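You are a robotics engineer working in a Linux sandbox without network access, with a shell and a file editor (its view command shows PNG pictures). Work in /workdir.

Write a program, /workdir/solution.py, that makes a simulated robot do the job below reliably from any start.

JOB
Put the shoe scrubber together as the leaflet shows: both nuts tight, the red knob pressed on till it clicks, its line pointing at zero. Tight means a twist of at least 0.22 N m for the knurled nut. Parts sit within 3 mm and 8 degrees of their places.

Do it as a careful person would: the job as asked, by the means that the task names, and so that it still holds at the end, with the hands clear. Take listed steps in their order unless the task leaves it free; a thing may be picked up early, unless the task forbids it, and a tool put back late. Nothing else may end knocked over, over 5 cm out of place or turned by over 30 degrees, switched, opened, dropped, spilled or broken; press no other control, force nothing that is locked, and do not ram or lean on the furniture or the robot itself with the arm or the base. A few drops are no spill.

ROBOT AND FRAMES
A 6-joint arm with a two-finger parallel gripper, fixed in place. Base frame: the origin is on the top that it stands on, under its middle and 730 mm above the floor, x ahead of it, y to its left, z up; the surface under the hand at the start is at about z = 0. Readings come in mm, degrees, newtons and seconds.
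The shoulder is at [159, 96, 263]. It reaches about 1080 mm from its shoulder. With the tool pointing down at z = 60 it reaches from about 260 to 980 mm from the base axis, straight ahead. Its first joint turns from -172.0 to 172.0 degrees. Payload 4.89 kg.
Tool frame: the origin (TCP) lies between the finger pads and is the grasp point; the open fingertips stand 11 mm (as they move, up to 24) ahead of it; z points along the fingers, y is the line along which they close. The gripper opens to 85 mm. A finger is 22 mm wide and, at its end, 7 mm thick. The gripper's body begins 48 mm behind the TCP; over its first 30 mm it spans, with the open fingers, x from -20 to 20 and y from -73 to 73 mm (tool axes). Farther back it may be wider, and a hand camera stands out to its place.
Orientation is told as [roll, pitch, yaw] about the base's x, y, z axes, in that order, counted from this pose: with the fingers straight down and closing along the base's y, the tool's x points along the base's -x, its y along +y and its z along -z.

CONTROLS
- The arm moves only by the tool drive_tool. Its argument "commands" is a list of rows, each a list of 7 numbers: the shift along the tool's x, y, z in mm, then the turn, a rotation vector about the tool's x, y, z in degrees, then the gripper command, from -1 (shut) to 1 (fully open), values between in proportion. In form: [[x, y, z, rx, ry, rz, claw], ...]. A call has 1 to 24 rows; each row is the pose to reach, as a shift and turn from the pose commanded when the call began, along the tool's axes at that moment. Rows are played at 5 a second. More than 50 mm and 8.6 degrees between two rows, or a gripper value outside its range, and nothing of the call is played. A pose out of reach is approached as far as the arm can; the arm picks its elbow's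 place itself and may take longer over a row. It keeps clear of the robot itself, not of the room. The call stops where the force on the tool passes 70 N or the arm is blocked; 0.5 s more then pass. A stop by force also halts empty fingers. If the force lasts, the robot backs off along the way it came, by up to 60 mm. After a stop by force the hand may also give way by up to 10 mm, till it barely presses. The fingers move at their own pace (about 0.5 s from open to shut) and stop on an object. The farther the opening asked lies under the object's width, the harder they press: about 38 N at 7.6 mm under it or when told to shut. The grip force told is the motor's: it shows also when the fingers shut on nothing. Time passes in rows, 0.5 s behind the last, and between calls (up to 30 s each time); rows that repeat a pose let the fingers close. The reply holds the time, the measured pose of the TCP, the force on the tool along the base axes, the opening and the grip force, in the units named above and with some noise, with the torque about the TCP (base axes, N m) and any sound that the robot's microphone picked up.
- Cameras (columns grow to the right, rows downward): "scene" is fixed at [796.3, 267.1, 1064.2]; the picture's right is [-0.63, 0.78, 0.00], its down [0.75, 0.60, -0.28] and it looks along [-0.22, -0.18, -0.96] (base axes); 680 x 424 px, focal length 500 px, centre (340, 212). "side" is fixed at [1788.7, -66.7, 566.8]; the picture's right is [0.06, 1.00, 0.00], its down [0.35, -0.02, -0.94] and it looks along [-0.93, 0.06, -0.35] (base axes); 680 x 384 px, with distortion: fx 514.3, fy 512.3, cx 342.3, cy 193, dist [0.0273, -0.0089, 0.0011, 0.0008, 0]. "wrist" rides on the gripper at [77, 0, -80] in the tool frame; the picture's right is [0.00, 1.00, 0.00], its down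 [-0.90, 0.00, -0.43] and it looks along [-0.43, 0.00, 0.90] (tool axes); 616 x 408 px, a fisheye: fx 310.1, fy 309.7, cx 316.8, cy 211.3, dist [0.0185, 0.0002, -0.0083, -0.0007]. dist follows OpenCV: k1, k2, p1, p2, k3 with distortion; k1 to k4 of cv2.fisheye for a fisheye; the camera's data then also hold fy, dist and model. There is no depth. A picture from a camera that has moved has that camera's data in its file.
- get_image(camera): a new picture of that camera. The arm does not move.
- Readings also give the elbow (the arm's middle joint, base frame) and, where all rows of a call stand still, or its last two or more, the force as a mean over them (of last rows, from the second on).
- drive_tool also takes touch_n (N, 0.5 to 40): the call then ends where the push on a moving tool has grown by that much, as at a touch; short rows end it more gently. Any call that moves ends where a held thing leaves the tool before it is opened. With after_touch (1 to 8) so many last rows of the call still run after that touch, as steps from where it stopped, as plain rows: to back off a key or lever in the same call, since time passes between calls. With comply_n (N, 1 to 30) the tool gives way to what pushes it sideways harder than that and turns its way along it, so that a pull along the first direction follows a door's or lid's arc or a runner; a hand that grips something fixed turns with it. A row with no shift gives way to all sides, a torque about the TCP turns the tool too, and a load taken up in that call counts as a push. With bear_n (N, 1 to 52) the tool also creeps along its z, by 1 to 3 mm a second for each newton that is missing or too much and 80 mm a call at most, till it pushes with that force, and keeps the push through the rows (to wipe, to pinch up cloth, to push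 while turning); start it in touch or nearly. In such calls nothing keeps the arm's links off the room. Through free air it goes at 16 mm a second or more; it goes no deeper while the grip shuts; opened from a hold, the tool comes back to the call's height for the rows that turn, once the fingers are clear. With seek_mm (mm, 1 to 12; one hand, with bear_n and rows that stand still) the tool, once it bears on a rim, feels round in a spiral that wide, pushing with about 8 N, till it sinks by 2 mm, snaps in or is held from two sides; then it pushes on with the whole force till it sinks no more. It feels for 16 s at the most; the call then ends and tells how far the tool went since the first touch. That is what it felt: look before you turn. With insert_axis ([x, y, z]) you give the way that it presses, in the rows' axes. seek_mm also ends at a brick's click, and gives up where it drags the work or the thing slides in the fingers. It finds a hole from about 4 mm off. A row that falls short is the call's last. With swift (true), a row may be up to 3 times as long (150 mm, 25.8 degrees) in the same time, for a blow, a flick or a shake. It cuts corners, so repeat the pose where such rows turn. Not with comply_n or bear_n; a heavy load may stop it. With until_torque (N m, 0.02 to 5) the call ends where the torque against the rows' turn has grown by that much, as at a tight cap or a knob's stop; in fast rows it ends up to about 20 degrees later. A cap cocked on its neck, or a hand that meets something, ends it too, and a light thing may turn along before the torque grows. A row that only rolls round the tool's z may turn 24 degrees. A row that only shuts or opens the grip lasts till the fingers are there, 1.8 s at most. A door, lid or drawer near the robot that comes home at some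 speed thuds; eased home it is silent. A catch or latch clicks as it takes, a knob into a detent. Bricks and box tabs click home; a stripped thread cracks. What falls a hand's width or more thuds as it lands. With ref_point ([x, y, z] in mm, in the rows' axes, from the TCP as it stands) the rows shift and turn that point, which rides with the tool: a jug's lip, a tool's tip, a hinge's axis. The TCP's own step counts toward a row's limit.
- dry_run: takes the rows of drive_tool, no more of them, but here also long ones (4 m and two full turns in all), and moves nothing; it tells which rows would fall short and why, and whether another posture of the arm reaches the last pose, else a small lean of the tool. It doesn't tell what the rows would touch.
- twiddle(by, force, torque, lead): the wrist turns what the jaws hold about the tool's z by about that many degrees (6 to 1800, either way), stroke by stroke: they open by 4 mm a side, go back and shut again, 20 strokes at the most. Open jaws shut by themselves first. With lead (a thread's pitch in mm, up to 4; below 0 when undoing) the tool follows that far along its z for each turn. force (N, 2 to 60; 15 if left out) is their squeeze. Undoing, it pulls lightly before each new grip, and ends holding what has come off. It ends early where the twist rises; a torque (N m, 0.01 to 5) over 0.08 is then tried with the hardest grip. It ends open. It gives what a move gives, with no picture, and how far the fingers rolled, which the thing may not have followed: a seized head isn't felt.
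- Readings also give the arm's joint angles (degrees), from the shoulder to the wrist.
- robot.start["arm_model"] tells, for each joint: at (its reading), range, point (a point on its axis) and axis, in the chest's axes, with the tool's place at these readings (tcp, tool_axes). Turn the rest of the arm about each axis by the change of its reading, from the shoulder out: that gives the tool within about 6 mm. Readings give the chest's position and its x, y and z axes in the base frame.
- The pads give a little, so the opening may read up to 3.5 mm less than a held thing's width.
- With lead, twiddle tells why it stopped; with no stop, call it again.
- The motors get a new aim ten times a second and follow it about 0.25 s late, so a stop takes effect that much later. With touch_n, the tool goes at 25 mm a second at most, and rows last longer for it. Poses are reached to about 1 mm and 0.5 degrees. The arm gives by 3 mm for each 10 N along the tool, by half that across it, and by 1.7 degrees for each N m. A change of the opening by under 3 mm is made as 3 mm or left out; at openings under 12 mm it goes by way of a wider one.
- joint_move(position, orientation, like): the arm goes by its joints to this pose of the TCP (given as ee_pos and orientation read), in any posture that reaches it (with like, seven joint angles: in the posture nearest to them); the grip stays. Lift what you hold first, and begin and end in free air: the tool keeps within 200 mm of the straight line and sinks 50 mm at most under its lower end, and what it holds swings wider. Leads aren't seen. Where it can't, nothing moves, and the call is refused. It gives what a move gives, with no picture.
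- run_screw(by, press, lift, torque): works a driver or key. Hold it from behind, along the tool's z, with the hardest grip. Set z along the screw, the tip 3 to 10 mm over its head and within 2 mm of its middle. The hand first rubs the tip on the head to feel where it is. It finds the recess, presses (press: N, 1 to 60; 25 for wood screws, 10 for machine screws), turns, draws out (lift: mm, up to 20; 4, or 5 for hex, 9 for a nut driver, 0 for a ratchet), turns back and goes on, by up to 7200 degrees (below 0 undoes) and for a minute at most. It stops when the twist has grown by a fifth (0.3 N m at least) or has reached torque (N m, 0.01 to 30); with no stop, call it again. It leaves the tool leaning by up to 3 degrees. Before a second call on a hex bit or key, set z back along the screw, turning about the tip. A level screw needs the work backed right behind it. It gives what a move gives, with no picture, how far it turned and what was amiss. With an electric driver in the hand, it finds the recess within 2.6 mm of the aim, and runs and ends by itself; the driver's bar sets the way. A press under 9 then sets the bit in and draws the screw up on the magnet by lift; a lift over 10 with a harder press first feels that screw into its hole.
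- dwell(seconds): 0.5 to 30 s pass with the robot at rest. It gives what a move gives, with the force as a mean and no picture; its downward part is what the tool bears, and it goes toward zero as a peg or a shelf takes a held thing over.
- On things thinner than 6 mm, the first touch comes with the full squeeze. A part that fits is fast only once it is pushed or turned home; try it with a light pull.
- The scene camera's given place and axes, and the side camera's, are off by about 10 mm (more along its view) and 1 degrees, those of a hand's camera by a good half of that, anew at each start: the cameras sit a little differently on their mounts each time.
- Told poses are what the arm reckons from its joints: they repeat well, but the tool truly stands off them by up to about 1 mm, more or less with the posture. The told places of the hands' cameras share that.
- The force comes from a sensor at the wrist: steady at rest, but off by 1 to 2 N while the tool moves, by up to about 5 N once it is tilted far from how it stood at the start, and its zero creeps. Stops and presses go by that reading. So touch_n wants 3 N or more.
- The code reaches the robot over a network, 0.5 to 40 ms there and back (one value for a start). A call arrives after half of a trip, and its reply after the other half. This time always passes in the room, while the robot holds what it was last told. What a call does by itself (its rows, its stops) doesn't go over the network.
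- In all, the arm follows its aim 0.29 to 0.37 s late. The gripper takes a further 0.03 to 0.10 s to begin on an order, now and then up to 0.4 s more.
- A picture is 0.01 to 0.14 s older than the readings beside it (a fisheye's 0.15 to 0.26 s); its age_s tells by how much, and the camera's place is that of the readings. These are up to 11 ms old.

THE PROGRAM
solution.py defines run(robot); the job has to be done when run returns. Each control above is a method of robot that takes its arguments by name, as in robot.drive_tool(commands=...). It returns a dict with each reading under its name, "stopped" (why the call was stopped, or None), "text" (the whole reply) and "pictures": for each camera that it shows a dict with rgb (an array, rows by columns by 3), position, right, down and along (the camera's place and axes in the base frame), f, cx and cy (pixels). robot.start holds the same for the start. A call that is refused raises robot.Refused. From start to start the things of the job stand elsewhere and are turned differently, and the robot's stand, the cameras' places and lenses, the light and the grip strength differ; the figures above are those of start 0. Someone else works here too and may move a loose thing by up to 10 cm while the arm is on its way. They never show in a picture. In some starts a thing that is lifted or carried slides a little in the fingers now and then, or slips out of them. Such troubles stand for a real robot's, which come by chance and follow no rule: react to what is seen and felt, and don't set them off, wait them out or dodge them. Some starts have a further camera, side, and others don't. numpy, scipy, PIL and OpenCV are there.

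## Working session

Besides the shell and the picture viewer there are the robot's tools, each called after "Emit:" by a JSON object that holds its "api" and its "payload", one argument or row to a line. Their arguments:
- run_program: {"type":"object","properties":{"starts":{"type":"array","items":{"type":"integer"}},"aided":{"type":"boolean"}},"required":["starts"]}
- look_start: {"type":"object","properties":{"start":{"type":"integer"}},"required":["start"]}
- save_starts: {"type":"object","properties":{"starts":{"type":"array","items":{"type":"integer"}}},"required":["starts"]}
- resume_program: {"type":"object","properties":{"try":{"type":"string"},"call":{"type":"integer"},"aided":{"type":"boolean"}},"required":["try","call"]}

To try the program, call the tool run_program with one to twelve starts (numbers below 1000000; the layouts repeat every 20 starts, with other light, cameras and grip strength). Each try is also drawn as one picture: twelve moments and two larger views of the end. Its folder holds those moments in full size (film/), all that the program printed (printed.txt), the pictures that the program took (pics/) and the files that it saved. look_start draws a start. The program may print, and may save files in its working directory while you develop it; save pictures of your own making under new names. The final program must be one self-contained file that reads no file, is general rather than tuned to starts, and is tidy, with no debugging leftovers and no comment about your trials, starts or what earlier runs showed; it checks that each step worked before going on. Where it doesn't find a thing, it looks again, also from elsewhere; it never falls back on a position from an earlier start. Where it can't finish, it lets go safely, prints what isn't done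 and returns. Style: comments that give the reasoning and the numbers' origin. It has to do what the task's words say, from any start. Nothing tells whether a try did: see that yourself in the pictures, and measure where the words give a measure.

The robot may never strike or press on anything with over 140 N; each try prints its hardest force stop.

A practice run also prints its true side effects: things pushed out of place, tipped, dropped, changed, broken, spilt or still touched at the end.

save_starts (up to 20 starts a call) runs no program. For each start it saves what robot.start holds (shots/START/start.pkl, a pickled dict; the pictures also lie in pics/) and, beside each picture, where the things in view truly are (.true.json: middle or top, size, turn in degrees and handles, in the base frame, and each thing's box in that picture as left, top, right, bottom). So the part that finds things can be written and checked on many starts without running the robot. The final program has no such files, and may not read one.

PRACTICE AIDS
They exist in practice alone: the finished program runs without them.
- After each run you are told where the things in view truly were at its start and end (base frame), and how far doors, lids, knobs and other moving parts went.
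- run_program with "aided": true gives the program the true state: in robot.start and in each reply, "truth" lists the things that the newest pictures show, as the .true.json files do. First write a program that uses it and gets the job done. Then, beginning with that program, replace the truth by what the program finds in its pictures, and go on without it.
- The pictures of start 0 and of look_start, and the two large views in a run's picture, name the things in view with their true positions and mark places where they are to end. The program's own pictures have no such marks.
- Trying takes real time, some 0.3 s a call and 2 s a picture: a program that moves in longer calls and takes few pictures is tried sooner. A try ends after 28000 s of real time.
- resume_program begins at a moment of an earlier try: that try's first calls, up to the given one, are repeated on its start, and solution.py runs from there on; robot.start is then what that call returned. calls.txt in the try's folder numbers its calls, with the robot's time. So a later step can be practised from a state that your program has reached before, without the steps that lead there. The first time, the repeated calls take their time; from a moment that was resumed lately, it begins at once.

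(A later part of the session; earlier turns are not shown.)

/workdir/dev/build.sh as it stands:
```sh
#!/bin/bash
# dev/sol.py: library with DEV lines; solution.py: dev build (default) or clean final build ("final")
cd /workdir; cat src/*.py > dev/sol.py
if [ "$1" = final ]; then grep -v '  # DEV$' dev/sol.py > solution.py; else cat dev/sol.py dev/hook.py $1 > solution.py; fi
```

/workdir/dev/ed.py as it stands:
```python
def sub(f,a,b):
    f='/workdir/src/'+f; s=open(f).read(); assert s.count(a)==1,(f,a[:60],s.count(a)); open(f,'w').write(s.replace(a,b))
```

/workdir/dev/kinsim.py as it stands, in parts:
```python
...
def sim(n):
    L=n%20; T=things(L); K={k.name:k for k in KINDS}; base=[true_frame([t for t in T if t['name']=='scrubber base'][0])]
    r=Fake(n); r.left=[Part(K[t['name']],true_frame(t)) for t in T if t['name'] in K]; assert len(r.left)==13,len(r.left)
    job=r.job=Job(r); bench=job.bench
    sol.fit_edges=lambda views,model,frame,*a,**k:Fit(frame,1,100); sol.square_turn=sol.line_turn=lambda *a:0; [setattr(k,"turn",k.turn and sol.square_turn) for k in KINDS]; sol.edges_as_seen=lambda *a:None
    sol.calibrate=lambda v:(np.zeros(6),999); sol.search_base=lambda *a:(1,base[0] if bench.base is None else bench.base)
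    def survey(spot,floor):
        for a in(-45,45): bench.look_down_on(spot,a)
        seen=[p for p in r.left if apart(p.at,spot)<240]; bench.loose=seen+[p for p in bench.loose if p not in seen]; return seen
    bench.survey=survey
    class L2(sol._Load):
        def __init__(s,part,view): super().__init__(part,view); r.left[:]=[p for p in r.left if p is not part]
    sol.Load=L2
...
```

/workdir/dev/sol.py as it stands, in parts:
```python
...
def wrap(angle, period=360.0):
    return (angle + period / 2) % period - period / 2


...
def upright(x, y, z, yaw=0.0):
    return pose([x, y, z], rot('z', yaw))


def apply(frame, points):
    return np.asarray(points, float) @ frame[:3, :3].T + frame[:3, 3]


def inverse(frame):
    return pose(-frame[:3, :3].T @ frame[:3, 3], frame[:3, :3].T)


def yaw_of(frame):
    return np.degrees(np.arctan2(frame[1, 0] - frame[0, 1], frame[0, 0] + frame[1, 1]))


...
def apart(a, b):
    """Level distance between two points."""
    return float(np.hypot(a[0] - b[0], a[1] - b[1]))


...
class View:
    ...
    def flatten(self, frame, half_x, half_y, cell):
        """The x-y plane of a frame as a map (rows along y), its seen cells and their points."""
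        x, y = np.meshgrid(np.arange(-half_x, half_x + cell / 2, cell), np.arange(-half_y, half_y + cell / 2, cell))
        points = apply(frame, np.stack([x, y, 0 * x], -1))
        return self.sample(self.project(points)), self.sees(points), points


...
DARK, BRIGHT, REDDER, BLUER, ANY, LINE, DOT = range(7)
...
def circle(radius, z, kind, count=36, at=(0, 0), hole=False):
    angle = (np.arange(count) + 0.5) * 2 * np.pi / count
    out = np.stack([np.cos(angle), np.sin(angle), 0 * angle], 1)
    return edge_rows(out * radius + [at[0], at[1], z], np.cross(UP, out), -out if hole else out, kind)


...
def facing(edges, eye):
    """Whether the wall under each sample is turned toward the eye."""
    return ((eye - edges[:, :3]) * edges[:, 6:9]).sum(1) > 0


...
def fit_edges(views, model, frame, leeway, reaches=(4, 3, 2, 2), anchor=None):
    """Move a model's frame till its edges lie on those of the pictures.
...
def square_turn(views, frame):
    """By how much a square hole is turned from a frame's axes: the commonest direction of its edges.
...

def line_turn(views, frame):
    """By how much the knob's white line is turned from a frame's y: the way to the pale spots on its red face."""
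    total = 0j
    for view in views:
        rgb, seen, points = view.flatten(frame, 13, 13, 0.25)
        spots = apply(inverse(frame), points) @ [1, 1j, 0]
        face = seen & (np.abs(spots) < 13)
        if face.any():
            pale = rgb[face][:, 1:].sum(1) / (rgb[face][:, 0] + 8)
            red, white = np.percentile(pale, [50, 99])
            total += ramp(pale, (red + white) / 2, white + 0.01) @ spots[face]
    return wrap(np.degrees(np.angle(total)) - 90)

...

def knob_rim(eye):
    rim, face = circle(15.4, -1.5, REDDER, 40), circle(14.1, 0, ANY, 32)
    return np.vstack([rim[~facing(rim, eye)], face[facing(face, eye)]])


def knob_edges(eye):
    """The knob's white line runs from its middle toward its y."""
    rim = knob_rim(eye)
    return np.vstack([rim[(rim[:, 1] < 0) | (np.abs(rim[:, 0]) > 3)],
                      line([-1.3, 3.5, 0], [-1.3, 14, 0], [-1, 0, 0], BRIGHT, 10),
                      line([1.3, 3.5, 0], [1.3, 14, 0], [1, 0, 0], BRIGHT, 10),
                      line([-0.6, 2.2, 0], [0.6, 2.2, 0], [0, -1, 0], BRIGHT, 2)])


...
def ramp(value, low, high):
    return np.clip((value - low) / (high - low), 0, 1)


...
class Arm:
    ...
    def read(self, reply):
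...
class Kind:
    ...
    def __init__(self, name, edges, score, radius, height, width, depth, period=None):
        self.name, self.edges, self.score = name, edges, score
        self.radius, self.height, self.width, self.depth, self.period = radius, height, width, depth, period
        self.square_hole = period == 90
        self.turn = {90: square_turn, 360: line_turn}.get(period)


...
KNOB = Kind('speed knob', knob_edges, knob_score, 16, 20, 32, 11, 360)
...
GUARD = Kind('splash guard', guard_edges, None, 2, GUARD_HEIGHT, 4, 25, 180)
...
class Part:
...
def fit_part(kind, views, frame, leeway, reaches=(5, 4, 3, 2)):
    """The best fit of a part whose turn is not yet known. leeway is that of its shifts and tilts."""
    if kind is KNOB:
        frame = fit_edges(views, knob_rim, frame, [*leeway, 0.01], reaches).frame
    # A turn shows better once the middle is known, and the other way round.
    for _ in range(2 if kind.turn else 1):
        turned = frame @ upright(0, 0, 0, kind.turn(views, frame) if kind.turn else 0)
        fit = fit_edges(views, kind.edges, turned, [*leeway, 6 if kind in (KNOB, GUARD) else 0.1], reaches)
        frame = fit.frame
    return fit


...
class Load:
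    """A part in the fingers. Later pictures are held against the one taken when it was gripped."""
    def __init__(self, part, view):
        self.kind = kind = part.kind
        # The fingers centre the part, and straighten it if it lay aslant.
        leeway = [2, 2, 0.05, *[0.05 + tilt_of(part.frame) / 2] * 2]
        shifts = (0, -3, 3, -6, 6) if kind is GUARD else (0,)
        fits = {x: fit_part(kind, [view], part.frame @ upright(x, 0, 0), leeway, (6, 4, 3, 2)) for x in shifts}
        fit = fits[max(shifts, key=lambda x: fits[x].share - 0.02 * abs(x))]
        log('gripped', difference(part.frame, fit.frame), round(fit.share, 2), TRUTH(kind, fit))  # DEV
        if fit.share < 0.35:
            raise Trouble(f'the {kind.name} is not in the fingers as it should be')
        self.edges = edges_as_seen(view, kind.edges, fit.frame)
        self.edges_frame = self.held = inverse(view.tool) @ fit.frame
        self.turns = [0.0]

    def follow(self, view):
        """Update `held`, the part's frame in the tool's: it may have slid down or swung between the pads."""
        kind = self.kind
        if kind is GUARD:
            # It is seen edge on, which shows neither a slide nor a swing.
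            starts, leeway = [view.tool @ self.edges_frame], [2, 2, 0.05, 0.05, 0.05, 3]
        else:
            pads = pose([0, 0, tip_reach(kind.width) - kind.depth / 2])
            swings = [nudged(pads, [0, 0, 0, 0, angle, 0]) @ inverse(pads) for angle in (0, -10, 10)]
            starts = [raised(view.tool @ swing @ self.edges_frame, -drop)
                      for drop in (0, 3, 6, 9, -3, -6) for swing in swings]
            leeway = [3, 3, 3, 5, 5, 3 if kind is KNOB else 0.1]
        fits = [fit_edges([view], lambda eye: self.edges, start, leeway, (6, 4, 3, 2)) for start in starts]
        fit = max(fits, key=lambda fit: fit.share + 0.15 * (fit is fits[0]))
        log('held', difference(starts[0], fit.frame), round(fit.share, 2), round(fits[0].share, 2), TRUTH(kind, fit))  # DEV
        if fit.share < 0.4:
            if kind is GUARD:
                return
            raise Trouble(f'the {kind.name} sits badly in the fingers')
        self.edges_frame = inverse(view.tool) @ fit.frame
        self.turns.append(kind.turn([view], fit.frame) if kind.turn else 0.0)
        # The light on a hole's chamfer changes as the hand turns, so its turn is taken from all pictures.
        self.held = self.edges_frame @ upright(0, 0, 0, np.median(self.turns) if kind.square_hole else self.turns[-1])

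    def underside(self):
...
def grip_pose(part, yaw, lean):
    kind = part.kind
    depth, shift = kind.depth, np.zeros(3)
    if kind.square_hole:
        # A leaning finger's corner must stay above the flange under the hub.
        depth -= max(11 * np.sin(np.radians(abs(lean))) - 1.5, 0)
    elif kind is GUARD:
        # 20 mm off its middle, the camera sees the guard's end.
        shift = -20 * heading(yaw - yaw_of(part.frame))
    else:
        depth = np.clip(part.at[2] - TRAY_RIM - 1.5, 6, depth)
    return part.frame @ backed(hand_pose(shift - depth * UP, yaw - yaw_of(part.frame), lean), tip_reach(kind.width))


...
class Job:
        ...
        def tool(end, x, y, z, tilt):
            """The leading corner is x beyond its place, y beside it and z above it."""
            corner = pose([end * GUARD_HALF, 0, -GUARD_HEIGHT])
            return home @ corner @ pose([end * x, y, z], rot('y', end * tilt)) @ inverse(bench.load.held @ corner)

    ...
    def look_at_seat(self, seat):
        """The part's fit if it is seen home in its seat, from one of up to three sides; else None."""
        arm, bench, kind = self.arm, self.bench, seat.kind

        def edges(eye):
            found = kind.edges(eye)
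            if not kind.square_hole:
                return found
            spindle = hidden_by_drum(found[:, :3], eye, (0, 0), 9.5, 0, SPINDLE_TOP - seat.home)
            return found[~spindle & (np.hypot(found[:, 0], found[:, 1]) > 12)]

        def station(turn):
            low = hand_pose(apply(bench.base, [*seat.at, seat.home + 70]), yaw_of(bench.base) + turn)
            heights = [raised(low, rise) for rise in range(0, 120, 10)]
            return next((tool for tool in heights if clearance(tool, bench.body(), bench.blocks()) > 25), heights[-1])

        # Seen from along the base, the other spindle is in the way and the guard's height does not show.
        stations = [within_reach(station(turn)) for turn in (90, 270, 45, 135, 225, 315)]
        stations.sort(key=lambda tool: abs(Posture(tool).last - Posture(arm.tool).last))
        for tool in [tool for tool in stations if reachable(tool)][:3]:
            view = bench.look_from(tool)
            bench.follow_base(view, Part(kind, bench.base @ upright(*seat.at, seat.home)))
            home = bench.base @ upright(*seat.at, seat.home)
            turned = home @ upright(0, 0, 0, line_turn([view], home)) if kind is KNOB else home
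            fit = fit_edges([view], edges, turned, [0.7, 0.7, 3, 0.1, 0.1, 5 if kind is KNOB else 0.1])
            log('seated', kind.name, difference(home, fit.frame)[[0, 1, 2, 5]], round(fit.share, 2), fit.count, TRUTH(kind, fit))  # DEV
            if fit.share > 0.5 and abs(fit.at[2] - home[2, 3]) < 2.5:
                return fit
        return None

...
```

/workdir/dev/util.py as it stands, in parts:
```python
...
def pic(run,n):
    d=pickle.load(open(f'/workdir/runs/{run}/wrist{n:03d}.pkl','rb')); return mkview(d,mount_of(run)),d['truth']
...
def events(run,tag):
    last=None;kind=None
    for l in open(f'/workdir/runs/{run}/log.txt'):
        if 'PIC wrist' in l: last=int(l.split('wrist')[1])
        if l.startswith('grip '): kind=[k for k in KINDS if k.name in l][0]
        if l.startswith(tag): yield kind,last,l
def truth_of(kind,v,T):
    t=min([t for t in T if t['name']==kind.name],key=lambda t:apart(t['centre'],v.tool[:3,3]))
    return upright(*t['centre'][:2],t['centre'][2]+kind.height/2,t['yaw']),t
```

```bash
cd /workdir/dev; cat > e1.py <<'EOF'
from ed import sub
sub('g_bench.py','''    if kind is KNOB:
        frame = fit_edges(views, knob_rim, frame, [*leeway, 0.01], reaches).frame
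    # A turn shows better once the middle is known, and the other way round.
    for _ in range(2 if kind.turn else 1):
        turned = frame @ upright(0, 0, 0, kind.turn(views, frame) if kind.turn else 0)
        fit = fit_edges(views, kind.edges, turned, [*leeway, 6 if kind in (KNOB, GUARD) else 0.1], reaches)
        frame = fit.frame
    return fit
''','''    if kind.square_hole:
        for _ in range(2):
            turned = frame @ upright(0, 0, 0, square_turn(views, frame))
            fit = fit_edges(views, kind.edges, turned, [*leeway, 0.1], reaches)
            frame = fit.frame
        return fit
    turns, play = range(0, 360, 15) if kind is KNOB else [0], 6 if kind.period else 0.01
    fits = [fit_edges(views, kind.edges, frame @ upright(0, 0, 0, turn), [*leeway, play], reaches) for turn in turns]
    return max(fits, key=lambda fit: fit.share)
''')
sub('g_bench.py','''        self.turn = {90: square_turn, 360: line_turn}.get(period)
''','')
sub('g_bench.py','''        self.turns = [0.0]
''','''        self.hole_turns = [0.0]
''')
sub('g_bench.py','''        self.edges_frame = inverse(view.tool) @ fit.frame
        self.turns.append(kind.turn([view], fit.frame) if kind.turn else 0.0)
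        # The light on a hole's chamfer changes as the hand turns, so its turn is taken from all pictures.
        self.held = self.edges_frame @ upright(0, 0, 0, np.median(self.turns) if kind.square_hole else self.turns[-1])
''','''        self.edges_frame = self.held = inverse(view.tool) @ fit.frame
        if kind.square_hole:
            # The light on the hole's chamfer changes as the hand turns, so its turn is taken from all pictures.
            self.hole_turns.append(square_turn([view], fit.frame))
            self.held = self.held @ upright(0, 0, 0, np.median(self.hole_turns))
        elif kind is KNOB:
            # Its rim looks the same at any turn, and nothing but its line shows how it will click on.
            self.held = self.held @ upright(0, 0, 0, line_turn(view, fit.frame))
''')
sub('d_models.py','''def knob_rim(eye):
    rim, face = circle(15.4, -1.5, REDDER, 40), circle(14.1, 0, ANY, 32)
    return np.vstack([rim[~facing(rim, eye)], face[facing(face, eye)]])


def knob_edges(eye):
    """The knob's white line runs from its middle toward its y."""
    rim = knob_rim(eye)
    return np.vstack([rim[(rim[:, 1] < 0) | (np.abs(rim[:, 0]) > 3)],
''','''def knob_edges(eye):
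    """The knob's white line runs from its middle toward its y."""
    rim, face = circle(15.4, -1.5, REDDER, 40), circle(14.1, 0, ANY, 32)
    round_edges = np.vstack([rim[~facing(rim, eye)], face[facing(face, eye)]])
    return np.vstack([round_edges[(round_edges[:, 1] < 0) | (np.abs(round_edges[:, 0]) > 3)],
''')
s=open('/workdir/src/c_fit.py').read()
i=s.index('def line_turn')
s=s[:i]+'''def line_turn(view, frame):
    """By how much the knob's white line is turned from a frame's y: the way to the pale spots on its red face."""
    rgb, _, points = view.flatten(frame, 13, 13, 0.25)
    spots = apply(inverse(frame), points) @ [1, 1j, 0]
    face = np.abs(spots) < 12
    pale = rgb[face][:, 1:].sum(1) / (rgb[face][:, 0] + 8)
    red, white = np.percentile(pale, [50, 99])
    return wrap(np.degrees(np.angle(ramp(pale, (red + white) / 2, white + 0.01) @ spots[face])) - 90)
'''
open('/workdir/src/c_fit.py','w').write(s)
sub('h_job.py','line_turn([view], home)','line_turn(view, home)')
EOF
python e1.py; cd ..; dev/build.sh; cd dev; sed -i 's/ \[setattr(k,"turn",k.turn and sol.square_turn) for k in KINDS\];//' kinsim.py; cat > evknob.py <<'EOF'
from util import *
import sol,re
sol.log=lambda *a:None; sol.TRUTH=lambda *a:''
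rng=np.random.default_rng(0)
for run in sorted(r.split('/')[-1] for r in glob.glob('/workdir/runs/0[12]*')):
    if not run.startswith(('018','019','020')): continue
    try: ev=[(n,l) for tag in('gripped','held') for k,n,l in events(run,tag) if k is KNOB]
    except Exception as e: continue
    if not ev: continue
    for rep in range(3):
      out=[]
      for i,(n,l) in enumerate(ev):
        v,T=pic(run,n); f,t=truth_of(KNOB,v,T)
        if i==0: L=Load(Part(KNOB,f@upright(*rng.normal(0,.8,2),0,rng.uniform(0,360))),v)
        else: L.follow(v)
        g=v.tool@L.held
        out.append(f'{wrap(yaw_of(g)-t["yaw"]):+.1f}/{apart(g[:3,3],f[:3,3]):.1f}')
      print(run,' '.join(out[:12]),end=' | ')
    print()
EOF
python evknob.py
```

```text
018_start35 -0.1/0.1 -0.5/0.8 -0.8/0.3 | 018_start35 -0.1/0.1 -0.5/0.9 -0.8/0.3 | 018_start35 +1.0/0.2 -0.4/0.8 -0.7/0.2 | 
019_start103 -0.1/0.5 -0.3/0.8 +0.2/0.6 -0.2/0.3 | 019_start103 -2.4/0.8 -2.5/1.2 -1.9/0.5 -2.2/0.6 | 019_start103 -0.2/0.6 -0.4/0.8 +0.2/0.4 -0.3/0.3 | 
019_start105 +0.0/0.8 -0.5/0.6 +0.1/1.4 +0.6/1.2 | 019_start105 -0.0/0.8 -0.5/0.6 +0.0/1.4 +0.6/1.1 | 019_start105 -0.5/0.7 -0.9/0.5 -0.4/1.4 +0.2/1.1 | 
019_start108 -1.5/1.4 -1.1/1.4 -0.2/1.3 +0.3/0.9 | 019_start108 -2.1/1.4 -1.1/1.4 -0.4/1.3 -0.2/0.8 | 019_start108 -1.8/1.4 -0.9/1.4 -0.1/1.2 +0.4/0.8 | 
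019_start119 -0.0/1.0 +0.3/1.2 -1.0/0.7 -1.1/0.8 | 019_start119 +0.4/1.0 +0.5/1.2 -1.0/0.8 -1.0/0.9 | 019_start119 +0.0/0.9 +0.3/1.2 -1.1/0.8 -1.1/0.9 | 
020_start124 +3.1/0.5 +2.0/1.2 +1.3/1.5 +2.7/2.0 | 020_start124 -1.4/0.7 +1.0/1.6 -0.1/1.8 +1.3/2.2 | 020_start124 +1.8/0.7 +1.0/1.4 +0.0/1.6 +1.2/1.9 | 
020_start126 -1.9/0.9 -0.1/1.2 +0.0/1.7 +0.7/1.9 | 020_start126 +1.2/1.0 +0.9/1.5 +0.9/1.8 +1.0/2.1 | 020_start126 +0.9/1.0 +0.5/1.4 +0.4/1.7 +0.7/1.9 | 
020_start129 -0.8/1.4 +0.8/1.6 +0.4/0.6 +0.5/1.1 | Traceback (most recent call last):
  File "/workdir/dev/evknob.py", line 14, in <module>
    if i==0: L=Load(Part(KNOB,f@upright(*rng.normal(0,.8,2),0,rng.uniform(0,360))),v)
               ~~~~^^^^^^^^^^^^^^^^^^^^^^^^^^^^^^^^^^^^^^^^^^^^^^^^^^^^^^^^^^^^^^^^^^
  File "/workdir/dev/sol.py", line 1004, in __init__
    raise Trouble(f'the {kind.name} is not in the fingers as it should be')
sol.Trouble: the speed knob is not in the fingers as it should be
```

```bash
cd /workdir; dev/build.sh; awk 'length>120{print FILENAME": "FNR}' src/*.py | while read l; do f=${l%%:*}; n=${l##*: }; sed -n ${n}p $f | grep -v '# DEV$'; done
```

```text
(no output)
```

Emit:
{"api": "run_program", "payload": {
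  "starts": [120,130,132,133,118,136,141,143,145,147],
  "aided": true
}}

```text
start 120: the program ran to its end; ended at 968 s after 444 calls; force stops 0; side effects: none; picture: runs/023_start120/film.png
truly, at the start (base frame, mm): scrubber base middle [563.0, 67.0, 82.0], turned 59.0 degrees; seal collar middle [401.0, 193.0, 11.0], turned 135.0 degrees; blue brush disc middle [817.0, -221.0, 17.0], turned 150.0 degrees; yellow brush disc middle [807.0, -75.0, 17.0], turned 130.0 degrees; white brush disc middle [312.0, 152.0, 17.0], turned 145.0 degrees; seal collar middle [474.0, 235.0, 11.0], turned -11.0 degrees; blue brush disc middle [252.0, 239.0, 17.0], turned 110.0 degrees; yellow brush disc middle [739.0, -150.0, 17.0], turned 143.0 degrees; white brush disc middle [886.0, -146.0, 17.0], turned 116.0 degrees; splash guard middle [716.0, -254.0, 59.0], turned 138.0 degrees; soap cup middle [319.0, 311.0, 27.0], turned 125.0 degrees; knurled nut middle [360.0, 252.0, 15.0], turned 125.0 degrees; knurled nut middle [414.0, 340.0, 15.0], turned 62.0 degrees; speed knob middle [374.0, 422.0, 10.0], turned 152.0 degrees; dark parts tray middle [346.0, 240.0, 6.0], turned 125.0 degrees; shoe scrubber leaflet middle [335.0, -169.0, 133.0], turned 141.0 degrees
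truly, at the end (base frame, mm): scrubber base middle [562.0, 67.0, 82.0], turned 59.0 degrees; blue brush disc middle [590.0, 85.0, 85.0], turned 149.0 degrees; yellow brush disc middle [590.0, 85.0, 111.0], turned 149.0 degrees; white brush disc middle [523.0, -26.0, 137.0], turned 149.0 degrees; blue brush disc middle [523.0, -26.0, 85.0], turned 59.0 degrees; yellow brush disc middle [523.0, -26.0, 111.0], turned 149.0 degrees; white brush disc middle [590.0, 86.0, 137.0], turned 148.0 degrees; splash guard middle [491.0, 69.0, 113.0], turned -121.0 degrees; soap cup middle [591.0, 195.0, 81.0], turned -11.0 degrees; knurled nut middle [523.0, -26.0, 161.0], turned 133.0 degrees; knurled nut middle [590.0, 85.0, 161.0], turned 27.0 degrees; speed knob middle [661.0, 153.0, 70.0], turned 59.0 degrees; shoe scrubber leaflet middle [335.0, -169.0, 133.0], turned 141.0 degrees; dark parts tray middle [346.0, 240.0, 6.0], turned 125.0 degrees
The shoe scrubber is put together.

start 130: the program ran to its end; ended at 973 s after 438 calls; force stops 0; side effects: none; picture: runs/023_start130/film.png
truly, at the start (base frame, mm): scrubber base middle [228.0, -530.0, 82.0], turned -17.0 degrees; seal collar middle [265.0, -740.0, 11.0], turned -79.0 degrees; blue brush disc middle [289.0, -141.0, 17.0], turned -74.0 degrees; yellow brush disc middle [193.0, -253.0, 17.0], turned -94.0 degrees; white brush disc middle [361.0, -756.0, 17.0], turned -69.0 degrees; seal collar middle [190.0, -741.0, 11.0], turned -104.0 degrees; blue brush disc middle [363.0, -862.0, 17.0], turned -104.0 degrees; yellow brush disc middle [295.0, -247.0, 17.0], turned -81.0 degrees; white brush disc middle [187.0, -147.0, 17.0], turned -108.0 degrees; splash guard middle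 [384.0, -188.0, 59.0], turned -86.0 degrees; soap cup middle [267.0, -883.0, 27.0], turned -89.0 degrees; knurled nut middle [266.0, -812.0, 15.0], turned -89.0 degrees; knurled nut middle [191.0, -813.0, 15.0], turned -89.0 degrees; speed knob middle [-23.0, -893.0, 10.0], turned -115.0 degrees; dark parts tray middle [284.0, -810.0, 6.0], turned -89.0 degrees
truly, at the end (base frame, mm): scrubber base middle [228.0, -529.0, 82.0], turned -17.0 degrees; seal collar middle [128.0, -513.0, 65.0], turned -106.0 degrees; blue brush disc middle [252.0, -551.0, 85.0], turned -110.0 degrees; yellow brush disc middle [253.0, -551.0, 111.0], turned -107.0 degrees; white brush disc middle [128.0, -513.0, 137.0], turned -106.0 degrees; seal collar middle [252.0, -551.0, 65.0], turned -105.0 degrees; blue brush disc middle [128.0, -513.0, 85.0], turned -108.0 degrees; yellow brush disc middle [128.0, -513.0, 111.0], turned -108.0 degrees; white brush disc middle [252.0, -551.0, 137.0], turned 162.0 degrees; splash guard middle [212.0, -459.0, 113.0], turned -17.0 degrees; soap cup middle [359.0, -525.0, 81.0], turned 179.0 degrees; knurled nut middle [252.0, -551.0, 161.0], turned -92.0 degrees; knurled nut middle [128.0, -513.0, 161.0], turned -92.0 degrees; speed knob middle [334.0, -604.0, 70.0], turned -16.0 degrees; dark parts tray middle [284.0, -810.0, 6.0], turned -89.0 degrees; shoe scrubber leaflet middle [607.0, -533.0, 133.0], turned -76.0 degrees
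The shoe scrubber is put together.

start 132: the program ran to its end; ended at 1035 s after 464 calls; force stops 0; side effects: none; picture: runs/023_start132/film.png
truly, at the start (base frame, mm): scrubber base middle [234.0, -498.0, 82.0], turned 171.0 degrees; seal collar middle [200.0, -776.0, 11.0], turned 38.0 degrees; blue brush disc middle [295.0, -156.0, 17.0], turned -81.0 degrees; yellow brush disc middle [188.0, -258.0, 17.0], turned -101.0 degrees; white brush disc middle [363.0, -757.0, 17.0], turned -70.0 degrees; seal collar middle [229.0, -659.0, 7.0], turned -126.0 degrees; blue brush disc middle [363.0, -863.0, 17.0], turned -105.0 degrees; yellow brush disc middle [290.0, -262.0, 17.0], turned -88.0 degrees; white brush disc middle [193.0, -152.0, 17.0], turned -115.0 degrees; splash guard middle [384.0, -213.0, 59.0], turned -93.0 degrees; soap cup middle [267.0, -883.0, 27.0], turned -90.0 degrees; knurled nut middle [267.0, -812.0, 15.0], turned -90.0 degrees; knurled nut middle [84.0, -816.0, 11.0], turned -87.0 degrees; speed knob middle [14.0, -845.0, 10.0], turned 145.0 degrees
truly, at the end (base frame, mm): scrubber base middle [234.0, -498.0, 82.0], turned 171.0 degrees; seal collar middle [335.0, -499.0, 65.0], turned 82.0 degrees; blue brush disc middle [207.0, -479.0, 85.0], turned -99.0 degrees; yellow brush disc middle [207.0, -479.0, 111.0], turned -99.0 degrees; white brush disc middle [335.0, -499.0, 137.0], turned -98.0 degrees; seal collar middle [207.0, -479.0, 65.0], turned 78.0 degrees; blue brush disc middle [335.0, -499.0, 85.0], turned -98.0 degrees; yellow brush disc middle [335.0, -499.0, 111.0], turned -98.0 degrees; white brush disc middle [207.0, -479.0, 137.0], turned 171.0 degrees; splash guard middle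 [259.0, -564.0, 113.0], turned -9.0 degrees; soap cup middle [105.0, -519.0, 81.0], turned -9.0 degrees; knurled nut middle [207.0, -479.0, 161.0], turned -94.0 degrees; knurled nut middle [335.0, -500.0, 161.0], turned -62.0 degrees; speed knob middle [118.0, -438.0, 70.0], turned 171.0 degrees; dark brush tray middle [272.0, -208.0, 9.0], turned -93.0 degrees; shoe scrubber leaflet middle [609.0, -541.0, 133.0], turned -87.0 degrees
Attempt 1: the yellow brush disc is not where it was.
The shoe scrubber is put together.

start 133: the program ran to its end; ended at 1003 s after 442 calls; force stops 0; side effects: none; picture: runs/023_start133/film.png
truly, at the start (base frame, mm): scrubber base middle [309.0, -438.0, 82.0], turned -162.0 degrees; seal collar middle [318.0, -730.0, 11.0], turned -90.0 degrees; blue brush disc middle [321.0, -107.0, 17.0], turned -72.0 degrees; yellow brush disc middle [231.0, -223.0, 17.0], turned -92.0 degrees; white brush disc middle [410.0, -763.0, 17.0], turned -80.0 degrees; seal collar middle [244.0, -717.0, 11.0], turned -115.0 degrees; blue brush disc middle [392.0, -867.0, 17.0], turned -115.0 degrees; yellow brush disc middle [332.0, -213.0, 17.0], turned -79.0 degrees; white brush disc middle [220.0, -118.0, 17.0], turned -106.0 degrees; splash guard middle [418.0, -150.0, 59.0], turned -84.0 degrees; soap cup middle [294.0, -871.0, 27.0], turned -100.0 degrees; knurled nut middle [306.0, -801.0, 15.0], turned -100.0 degrees; knurled nut middle [232.0, -788.0, 15.0], turned -100.0 degrees; speed knob middle [204.0, -870.0, 14.0], turned 59.0 degrees
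truly, at the end (base frame, mm): scrubber base middle [309.0, -437.0, 82.0], turned -162.0 degrees; seal collar middle [400.0, -394.0, 65.0], turned -73.0 degrees; blue brush disc middle [276.0, -433.0, 85.0], turned -72.0 degrees; yellow brush disc middle [276.0, -433.0, 111.0], turned -73.0 degrees; white brush disc middle [400.0, -394.0, 137.0], turned -73.0 degrees; seal collar middle [276.0, -433.0, 65.0], turned -70.0 degrees; blue brush disc middle [400.0, -394.0, 85.0], turned -73.0 degrees; yellow brush disc middle [400.0, -393.0, 111.0], turned -72.0 degrees; white brush disc middle [276.0, -433.0, 137.0], turned -73.0 degrees; splash guard middle [361.0, -486.0, 113.0], turned 18.0 degrees; soap cup middle [203.0, -514.0, 81.0], turned -8.0 degrees; knurled nut middle [276.0, -433.0, 161.0], turned -118.0 degrees; knurled nut middle [400.0, -393.0, 161.0], turned -60.0 degrees; speed knob middle [178.0, -436.0, 70.0], turned -162.0 degrees; shoe scrubber leaflet middle [645.0, -500.0, 133.0], turned -96.0 degrees; dark brush tray middle [307.0, -162.0, 9.0], turned -84.0 degrees
The shoe scrubber is put together.

start 118: the program ran to its end; ended at 417 s after 237 calls; force stops 12, the hardest at 141 N; side effects: none; picture: runs/023_start118/film.png
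truly, at the start (base frame, mm): scrubber base middle [324.0, 39.0, 82.0], turned -8.0 degrees; seal collar middle [317.0, -190.0, 11.0], turned -80.0 degrees; blue brush disc middle [346.0, 460.0, 17.0], turned -79.0 degrees; yellow brush disc middle [243.0, 355.0, 17.0], turned -99.0 degrees; white brush disc middle [413.0, -207.0, 17.0], turned -70.0 degrees; seal collar middle [242.0, -190.0, 11.0], turned -105.0 degrees; blue brush disc middle [413.0, -313.0, 17.0], turned -105.0 degrees; yellow brush disc middle [345.0, 354.0, 17.0], turned -86.0 degrees; white brush disc middle [244.0, 461.0, 17.0], turned -113.0 degrees; splash guard middle [437.0, 406.0, 59.0], turned -91.0 degrees; soap cup middle [317.0, -333.0, 27.0], turned -90.0 degrees; knurled nut middle [317.0, -262.0, 15.0], turned -90.0 degrees; knurled nut middle [242.0, -262.0, 15.0], turned -90.0 degrees; speed knob middle [102.0, -310.0, 10.0], turned 165.0 degrees; shoe scrubber leaflet middle [650.0, 29.0, 133.0], turned -94.0 degrees; dark parts tray middle [335.0, -260.0, 6.0], turned -90.0 degrees
truly, at the end (base frame, mm): scrubber base middle [349.0, 49.0, 82.0], turned -10.0 degrees; seal collar middle [248.0, 52.0, 65.0], turned -100.0 degrees; blue brush disc middle [346.0, 460.0, 17.0], turned -79.0 degrees; yellow brush disc middle [243.0, 355.0, 17.0], turned -99.0 degrees; white brush disc middle [413.0, -207.0, 17.0], turned -70.0 degrees; seal collar middle [376.0, 30.0, 65.0], turned -10.0 degrees; blue brush disc middle [248.0, 52.0, 85.0], turned 171.0 degrees; yellow brush disc middle [345.0, 354.0, 17.0], turned -86.0 degrees; white brush disc middle [244.0, 461.0, 17.0], turned -113.0 degrees; splash guard middle [437.0, 406.0, 59.0], turned -91.0 degrees; soap cup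 middle [317.0, -333.0, 27.0], turned -90.0 degrees; knurled nut middle [317.0, -262.0, 15.0], turned -90.0 degrees; knurled nut middle [242.0, -262.0, 15.0], turned -90.0 degrees; speed knob middle [102.0, -310.0, 10.0], turned 165.0 degrees; shoe scrubber leaflet middle [650.0, 29.0, 133.0], turned -94.0 degrees
Attempt 1: the arm was held up on its way.
Attempt 2: the arm was held up on its way.
Attempt 3: the arm was held up on its way.
Attempt 4: the arm was held up on its way.
Attempt 5: the arm was held up on its way.
Attempt 6: the arm was held up on its way.
Attempt 7: the arm was held up on its way.
Attempt 1: the blue brush disc is not where it was.
Attempt 2: the arm was held up on its way.
Attempt 3: the arm was held up on its way.
Attempt 4: the arm was held up on its way.
Attempt 5: the arm was held up on its way.
Attempt 6: the arm was held up on its way.
Attempt 7: the arm was held up on its way.
Attempt 8: the arm was held up on its way.
Stopped, as 8 attempts failed. Not done: blue brush disc, blue brush disc, yellow brush disc, yellow brush disc, white brush disc, white brush disc, knurled nut, knurled nut, splash guard, speed knob, soap cup.

start 136: the program ran to its end; ended at 981 s after 433 calls; force stops 0; side effects: none; picture: runs/023_start136/film.png
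truly, at the start (base frame, mm): scrubber base middle [515.0, 524.0, 82.0], turned 58.0 degrees; seal collar middle [261.0, 428.0, 11.0], turned -170.0 degrees; blue brush disc middle [900.0, 401.0, 17.0], turned -167.0 degrees; yellow brush disc middle [793.0, 502.0, 17.0], turned 173.0 degrees; white brush disc middle [243.0, 332.0, 17.0], turned -160.0 degrees; seal collar middle [261.0, 503.0, 11.0], turned 165.0 degrees; blue brush disc middle [137.0, 333.0, 17.0], turned 165.0 degrees; yellow brush disc middle [794.0, 400.0, 17.0], turned -174.0 degrees; white brush disc middle [899.0, 503.0, 17.0], turned 159.0 degrees; splash guard middle [848.0, 309.0, 59.0], turned -179.0 degrees; soap cup middle [118.0, 429.0, 27.0], turned 180.0 degrees; knurled nut middle [189.0, 429.0, 15.0], turned 180.0 degrees; knurled nut middle [166.0, 564.0, 13.0], turned -10.0 degrees; speed knob middle [115.0, 680.0, 10.0], turned 73.0 degrees; shoe scrubber leaflet middle [467.0, 110.0, 133.0], turned -169.0 degrees
truly, at the end (base frame, mm): scrubber base middle [514.0, 524.0, 82.0], turned 58.0 degrees; seal collar middle [473.0, 431.0, 65.0], turned 150.0 degrees; blue brush disc middle [542.0, 541.0, 85.0], turned 148.0 degrees; yellow brush disc middle [542.0, 541.0, 111.0], turned 149.0 degrees; white brush disc middle [542.0, 541.0, 137.0], turned -123.0 degrees; seal collar middle [542.0, 541.0, 65.0], turned 147.0 degrees; blue brush disc middle [473.0, 431.0, 85.0], turned 148.0 degrees; yellow brush disc middle [473.0, 432.0, 111.0], turned -123.0 degrees; white brush disc middle [473.0, 431.0, 137.0], turned 147.0 degrees; splash guard middle [443.0, 527.0, 113.0], turned -122.0 degrees; soap cup middle [545.0, 651.0, 81.0], turned 15.0 degrees; knurled nut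 middle [542.0, 541.0, 161.0], turned -177.0 degrees; knurled nut middle [473.0, 431.0, 161.0], turned -53.0 degrees; speed knob middle [614.0, 607.0, 70.0], turned 59.0 degrees
Attempt 1: the arm was held up on its way.
The shoe scrubber is put together.

start 141: the program ran to its end; ended at 963 s after 430 calls; force stops 0; side effects: none; picture: runs/023_start141/film.png
truly, at the start (base frame, mm): scrubber base middle [610.0, 41.0, 82.0], turned 126.0 degrees; seal collar middle [419.0, 193.0, 11.0], turned 145.0 degrees; blue brush disc middle [845.0, -252.0, 17.0], turned 150.0 degrees; yellow brush disc middle [835.0, -105.0, 17.0], turned 130.0 degrees; white brush disc middle [339.0, 137.0, 17.0], turned 155.0 degrees; seal collar middle [472.0, 246.0, 11.0], turned 120.0 degrees; blue brush disc middle [264.0, 212.0, 17.0], turned 120.0 degrees; yellow brush disc middle [766.0, -181.0, 17.0], turned 143.0 degrees; white brush disc middle [913.0, -176.0, 17.0], turned 116.0 degrees; splash guard middle [744.0, -284.0, 59.0], turned 138.0 degrees; soap cup middle [318.0, 294.0, 27.0], turned 135.0 degrees; knurled nut middle [368.0, 244.0, 15.0], turned 135.0 degrees; knurled nut middle [421.0, 297.0, 15.0], turned 135.0 degrees; speed knob middle [351.0, 429.0, 10.0], turned 66.0 degrees; dark parts tray middle [357.0, 230.0, 6.0], turned 135.0 degrees
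truly, at the end (base frame, mm): scrubber base middle [610.0, 41.0, 82.0], turned 126.0 degrees; seal collar middle [680.0, -32.0, 65.0], turned 35.0 degrees; blue brush disc middle [605.0, 74.0, 85.0], turned -145.0 degrees; yellow brush disc middle [605.0, 74.0, 111.0], turned 125.0 degrees; white brush disc middle [680.0, -32.0, 137.0], turned 124.0 degrees; seal collar middle [604.0, 74.0, 65.0], turned 127.0 degrees; blue brush disc middle [680.0, -32.0, 85.0], turned 125.0 degrees; yellow brush disc middle [680.0, -32.0, 111.0], turned 126.0 degrees; white brush disc middle [604.0, 74.0, 137.0], turned 123.0 degrees; splash guard middle [580.0, -23.0, 113.0], turned 126.0 degrees; soap cup middle [504.0, 118.0, 81.0], turned 49.0 degrees; knurled nut middle [604.0, 74.0, 161.0], turned 127.0 degrees; knurled nut middle [680.0, -32.0, 161.0], turned 86.0 degrees; speed knob middle [571.0, 166.0, 70.0], turned 125.0 degrees; shoe scrubber leaflet middle [358.0, -170.0, 133.0], turned 136.0 degrees
The shoe scrubber is put together.

start 143: the program ran to its end; ended at 1003 s after 445 calls; force stops 0; side effects: none; picture: runs/023_start143/film.png
truly, at the start (base frame, mm): scrubber base middle [432.0, 440.0, 82.0], turned -92.0 degrees; seal collar middle [266.0, 429.0, 11.0], turned -169.0 degrees; blue brush disc middle [912.0, 428.0, 17.0], turned -155.0 degrees; yellow brush disc middle [785.0, 502.0, 17.0], turned -175.0 degrees; white brush disc middle [250.0, 332.0, 17.0], turned -159.0 degrees; seal collar middle [278.0, 508.0, 11.0], turned -96.0 degrees; blue brush disc middle [144.0, 331.0, 17.0], turned 166.0 degrees; yellow brush disc middle [808.0, 403.0, 17.0], turned -162.0 degrees; white brush disc middle [888.0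, 527.0, 17.0], turned 171.0 degrees; splash guard middle [881.0, 326.0, 59.0], turned -167.0 degrees; soap cup middle [123.0, 427.0, 27.0], turned -179.0 degrees; knurled nut middle [194.0, 428.0, 15.0], turned -179.0 degrees; knurled nut middle [172.0, 591.0, 11.0], turned 105.0 degrees; speed knob middle [44.0, 558.0, 10.0], turned -55.0 degrees; dark parts tray middle [196.0, 410.0, 6.0], turned -179.0 degrees
truly, at the end (base frame, mm): scrubber base middle [431.0, 440.0, 82.0], turned -92.0 degrees; blue brush disc middle [417.0, 411.0, 85.0], turned -93.0 degrees; yellow brush disc middle [421.0, 540.0, 111.0], turned 178.0 degrees; white brush disc middle [421.0, 540.0, 137.0], turned 178.0 degrees; blue brush disc middle [421.0, 540.0, 85.0], turned 178.0 degrees; yellow brush disc middle [417.0, 410.0, 111.0], turned 178.0 degrees; white brush disc middle [416.0, 410.0, 137.0], turned 177.0 degrees; splash guard middle [494.0, 472.0, 113.0], turned -92.0 degrees; soap cup middle [469.0, 314.0, 81.0], turned -151.0 degrees; knurled nut middle [416.0, 410.0, 161.0], turned 163.0 degrees; knurled nut middle [421.0, 540.0, 161.0], turned 68.0 degrees; speed knob middle [387.0, 317.0, 70.0], turned -92.0 degrees; shoe scrubber leaflet middle [384.0, 135.0, 133.0], turned 176.0 degrees; dark parts tray middle [196.0, 410.0, 6.0], turned -179.0 degrees
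The shoe scrubber is put together.

start 145: the program ran to its end; ended at 1068 s after 487 calls; force stops 0; side effects: none; picture: runs/023_start145/film.png
truly, at the start (base frame, mm): scrubber base middle [617.0, 10.0, 82.0], turned -159.0 degrees; seal collar middle [419.0, 193.0, 11.0], turned 145.0 degrees; blue brush disc middle [877.0, -272.0, 17.0], turned 157.0 degrees; yellow brush disc middle [849.0, -127.0, 17.0], turned 137.0 degrees; white brush disc middle [339.0, 137.0, 17.0], turned 155.0 degrees; seal collar middle [489.0, 245.0, 11.0], turned 74.0 degrees; blue brush disc middle [264.0, 212.0, 17.0], turned 120.0 degrees; yellow brush disc middle [790.0, -211.0, 17.0], turned 150.0 degrees; white brush disc middle [936.0, -188.0, 17.0], turned 123.0 degrees; splash guard middle [781.0, -316.0, 59.0], turned 145.0 degrees; soap cup middle [318.0, 294.0, 27.0], turned 135.0 degrees; knurled nut middle [368.0, 244.0, 15.0], turned 135.0 degrees; knurled nut middle [416.0, 346.0, 15.0], turned -14.0 degrees; speed knob middle [314.0, 394.0, 10.0], turned -42.0 degrees; dark parts tray middle [357.0, 230.0, 6.0], turned 135.0 degrees; shoe scrubber leaflet middle [362.0, -165.0, 133.0], turned 135.0 degrees
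truly, at the end (base frame, mm): scrubber base middle [616.0, 10.0, 82.0], turned -159.0 degrees; seal collar middle [705.0, 59.0, 65.0], turned 112.0 degrees; blue brush disc middle [583.0, 12.0, 85.0], turned -160.0 degrees; yellow brush disc middle [583.0, 12.0, 111.0], turned 110.0 degrees; white brush disc middle [705.0, 59.0, 137.0], turned 111.0 degrees; seal collar middle [583.0, 13.0, 65.0], turned 20.0 degrees; blue brush disc middle [705.0, 59.0, 85.0], turned 113.0 degrees; yellow brush disc middle [704.0, 58.0, 111.0], turned -158.0 degrees; white brush disc middle [583.0, 12.0, 137.0], turned 111.0 degrees; splash guard middle [671.0, -36.0, 113.0], turned -159.0 degrees; soap cup middle [515.0, -74.0, 81.0], turned 124.0 degrees; knurled nut middle [583.0, 13.0, 161.0], turned 126.0 degrees; knurled nut middle [705.0, 59.0, 161.0], turned -68.0 degrees; speed knob middle [486.0, 3.0, 70.0], turned -159.0 degrees; shoe scrubber leaflet middle [362.0, -165.0, 133.0], turned 135.0 degrees
Attempt 1: the blue brush disc would not go into its seat.
Attempt 1: the white brush disc is not where it was.
The shoe scrubber is put together.

start 147: the program ran to its end; ended at 1030 s after 461 calls; force stops 0; side effects: none; picture: runs/023_start147/film.png
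truly, at the start (base frame, mm): scrubber base middle [342.0, -456.0, 82.0], turned 88.0 degrees; seal collar middle [319.0, -692.0, 11.0], turned -80.0 degrees; blue brush disc middle [336.0, -93.0, 17.0], turned -71.0 degrees; yellow brush disc middle [247.0, -210.0, 17.0], turned -91.0 degrees; white brush disc middle [415.0, -709.0, 17.0], turned -70.0 degrees; seal collar middle [244.0, -692.0, 11.0], turned -105.0 degrees; blue brush disc middle [414.0, -815.0, 17.0], turned -105.0 degrees; yellow brush disc middle [348.0, -198.0, 17.0], turned -78.0 degrees; white brush disc middle [235.0, -105.0, 17.0], turned -105.0 degrees; splash guard middle [433.0, -134.0, 59.0], turned -83.0 degrees; soap cup middle [318.0, -835.0, 27.0], turned -90.0 degrees; knurled nut middle [319.0, -764.0, 15.0], turned -90.0 degrees; knurled nut middle [257.0, -767.0, 15.0], turned 28.0 degrees; speed knob middle [127.0, -784.0, 10.0], turned -101.0 degrees; pink t-shirt middle [648.0, -87.0, 46.0], its own corners (two of the hem, then the upper outer ends) [[747.0, -129.0, 2.0], [715.0, -110.0, 2.0], [745.0, -47.0, 31.0], [744.0, -61.0, 4.0]], the middle of its top edge [590.0, -65.0, 79.0], 12% lying open; dark brush tray middle [322.0, -148.0, 9.0], turned -83.0 degrees
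truly, at the end (base frame, mm): scrubber base middle [342.0, -456.0, 82.0], turned 88.0 degrees; seal collar middle [353.0, -556.0, 65.0], turned -93.0 degrees; blue brush disc middle [357.0, -426.0, 85.0], turned -92.0 degrees; yellow brush disc middle [357.0, -427.0, 111.0], turned -92.0 degrees; white brush disc middle [357.0, -427.0, 137.0], turned -93.0 degrees; seal collar middle [357.0, -426.0, 65.0], turned -91.0 degrees; blue brush disc middle [353.0, -556.0, 85.0], turned -90.0 degrees; yellow brush disc middle [353.0, -557.0, 111.0], turned -92.0 degrees; white brush disc middle [353.0, -557.0, 137.0], turned 177.0 degrees; splash guard middle [279.0, -489.0, 113.0], turned -92.0 degrees; soap cup middle [304.0, -330.0, 81.0], turned -91.0 degrees; knurled nut middle [353.0, -556.0, 161.0], turned -129.0 degrees; knurled nut middle [357.0, -426.0, 161.0], turned 25.0 degrees; speed knob middle [386.0, -333.0, 70.0], turned 89.0 degrees; shoe scrubber leaflet middle [645.0, -508.0, 133.0], turned -84.0 degrees; dark parts tray middle [337.0, -762.0, 6.0], turned -90.0 degrees
The shoe scrubber is put together.
```

```bash
cd /workdir; grep -n -E "STOP|TROUBLE|^grip |refind|mount|find_base" runs/023_start118/log.txt | cut -c1-290 | head -90
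```

```text
6:find_base 0.6091715693473816 [319.73  35.58   0.61] -7.696841007748651 0.8472727272727273 275
21:mount [ 2.3   1.29  0.49 -0.2   0.25  0.07] 2048 base [323.69  39.01  -0.33] -7.860356375759276 0.8783269961977186
36:refind_base [358.66  45.64  -0.37] -6.836217062267374 0.8448598130841122 535
56:grip seal collar 39 0 -12
62:grip seal collar 41 0 -12
86:  #62 drive 14  t 117.2 [284.6, 47.0, 180.9] [-2.8, 0.2, -52.1] F [-27.93, -2.39, 72.77] Tz 0.03 w 51.2 0.0 j -21.0 -35.5 31.2 STOP stopped in row 13: the force on the tool passed its limit at 135 N (the readings are from  {'stops so far': '1, the hardest at 135 N'}
88:TROUBLE the arm was held up on its way
94:refind_base [358.72  45.79  -0.09] -6.852258694368213 0.773542600896861 446
95:  #69 drive 13  t 129.6 [287.8, 48.5, 167.1] [-0.4, 0.6, -51.6] F [-58.41, 51.36, 235.26] Tz 0.02 w 44.4 0.0 j -23.0 -34.7 28.6 STOP stopped in row 12: the force on the tool passed its limit at 100 N (the readings are from  {'stops so far': '2, the hardest at 135 N'}
97:TROUBLE the arm was held up on its way
103:refind_base [356.9   46.91  -0.36] -7.5978848557798395 0.8053691275167785 447
107:TROUBLE the arm was held up on its way
113:refind_base [355.3   47.05  -0.49] -7.760498366105391 0.7802690582959642 446
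114:  #84 drive 13  t 157.7 [286.9, 53.2, 167.4] [-0.4, 0.0, -52.7] F [-2.98, 4.07, 23.57] Tz 0.02 w 47.2 0.6 j -21.4 -35.0 31.3 STOP stopped in row 12: the force on the tool passed its limit at 132 N (the readings are from  {'stops so far': '3, the hardest at 135 N'}
116:TROUBLE the arm was held up on its way
122:refind_base [355.12  47.27  -0.4 ] -7.860386630201897 0.7797752808988764 445
128:  #94 drive 10  t 174.2 [279.7, 57.4, 181.1] [-2.0, 0.9, -53.3] F [1.0, 1.8, 0.7] Tz -0.01 w 50.8 0.1 j -20.0 -36.9 33.3 STOP stopped in row 8: the force on the tool passed its limit at 141 N (the readings are from a {'stops so far': '4, the hardest at 141 N'}
130:TROUBLE the arm was held up on its way
136:refind_base [352.95  48.01  -0.26] -8.472046953582122 0.8232662192393736 447
142:  #104 drive 10  t 191.1 [284.0, 58.2, 177.4] [-3.1, 1.2, -54.9] F [-12.67, 10.63, 73.48] Tz 0.09 w 44.0 0.1 j -18.5 -33.6 36.4 STOP stopped in row 9: the force on the tool passed its limit at 126 N (the readings are from a {'stops so far': '5, the hardest at 141 N'}
144:TROUBLE the arm was held up on its way
150:refind_base [352.64  47.99  -0.32] -8.525702646382506 0.8045454545454546 440
156:  #114 drive 10  t 207.9 [282.2, 61.9, 179.1] [-0.3, 0.9, -54.4] F [1.0, 1.5, 0.8] Tz -0.04 w 47.6 0.0 j -20.2 -37.5 34.2 STOP stopped in row 8: the force on the tool passed its limit at 106 N (the readings are from a {'stops so far': '6, the hardest at 141 N'}
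158:TROUBLE the arm was held up on its way
164:refind_base [351.04  48.89  -0.14] -9.076289488903605 0.8017429193899782 459
186:grip seal collar 37 255 -12
192:grip seal collar 37 255 -12
234:grip blue brush disc 55 330 -18
240:grip blue brush disc 55 330 -18
244:TROUBLE the blue brush disc is not where it was
257:grip blue brush disc 60 60 -18
264:grip blue brush disc 60 60 -18
289:  #191 drive 13  t 335.4 [274.5, 58.1, 185.0] [-0.8, -0.4, -54.5] F [-3.62, 3.98, 21.36] Tz 0.0 w 47.2 0.0 j -20.7 -41.0 33.8 STOP stopped in row 12: the force on the tool passed its limit at 120 N (the readings are from  {'stops so far': '7, the hardest at 141 N'}
291:TROUBLE the arm was held up on its way
297:refind_base [348.59  49.07  -0.3 ] -9.557224783975299 0.8154897494305239 439
298:  #198 drive 12  t 347.5 [272.6, 58.2, 185.9] [-0.1, 0.2, -54.7] F [-10.31, 8.96, 45.22] Tz 0.0 w 44.4 0.5 j -22.2 -42.6 32.4 STOP stopped in row 11: the force on the tool passed its limit at 103 N (the readings are from  {'stops so far': '8, the hardest at 141 N'}
300:TROUBLE the arm was held up on its way
306:refind_base [348.56  49.    -0.26] -9.582413326188751 0.7755102040816326 441
309:TROUBLE the arm was held up on its way
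315:refind_base [348.36  48.89  -0.3 ] -9.597029138665638 0.759090909090909 440
316:  #212 drive 12  t 373.4 [275.4, 59.3, 186.1] [0.1, 0.3, -55.0] F [-17.47, 16.56, 79.94] Tz 0.04 w 44.4 0.3 j -21.9 -41.8 33.1 STOP stopped in row 11: the force on the tool passed its limit at 94 N (the readings are from a {'stops so far': '9, the hardest at 141 N'}
318:TROUBLE the arm was held up on its way
324:refind_base [348.56  48.69  -0.2 ] -9.555107654732847 0.7596371882086168 441
325:  #219 drive 12  t 385.7 [271.9, 58.0, 185.3] [-0.4, 0.4, -54.7] F [-3.44, 2.99, 23.7] Tz 0.01 w 47.2 0.0 j -22.2 -42.2 32.6 STOP stopped in row 11: the force on the tool passed its limit at 97 N (the readings are from a {'stops so far': '10, the hardest at 141 N'}
327:TROUBLE the arm was held up on its way
333:refind_base [348.39  49.03  -0.33] -9.573260017014482 0.7714932126696833 442
334:  #226 drive 12  t 398.0 [273.4, 59.5, 185.5] [-0.1, 0.2, -54.9] F [-5.35, 5.02, 31.39] Tz -0.04 w 47.6 0.6 j -21.6 -42.0 33.3 STOP stopped in row 11: the force on the tool passed its limit at 130 N (the readings are from  {'stops so far': '11, the hardest at 141 N'}
336:TROUBLE the arm was held up on its way
342:refind_base [348.45  48.83  -0.54] -9.56939728338062 0.8167420814479638 442
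343:  #233 drive 12  t 410.3 [274.6, 58.3, 185.9] [-0.3, 0.1, -54.4] F [-9.81, 11.06, 54.85] Tz -0.01 w 44.8 0.3 j -21.6 -41.5 32.9 STOP stopped in row 11: the force on the tool passed its limit at 70 N (the readings are from a {'stops so far': '12, the hardest at 141 N'}
345:TROUBLE the arm was held up on its way
```

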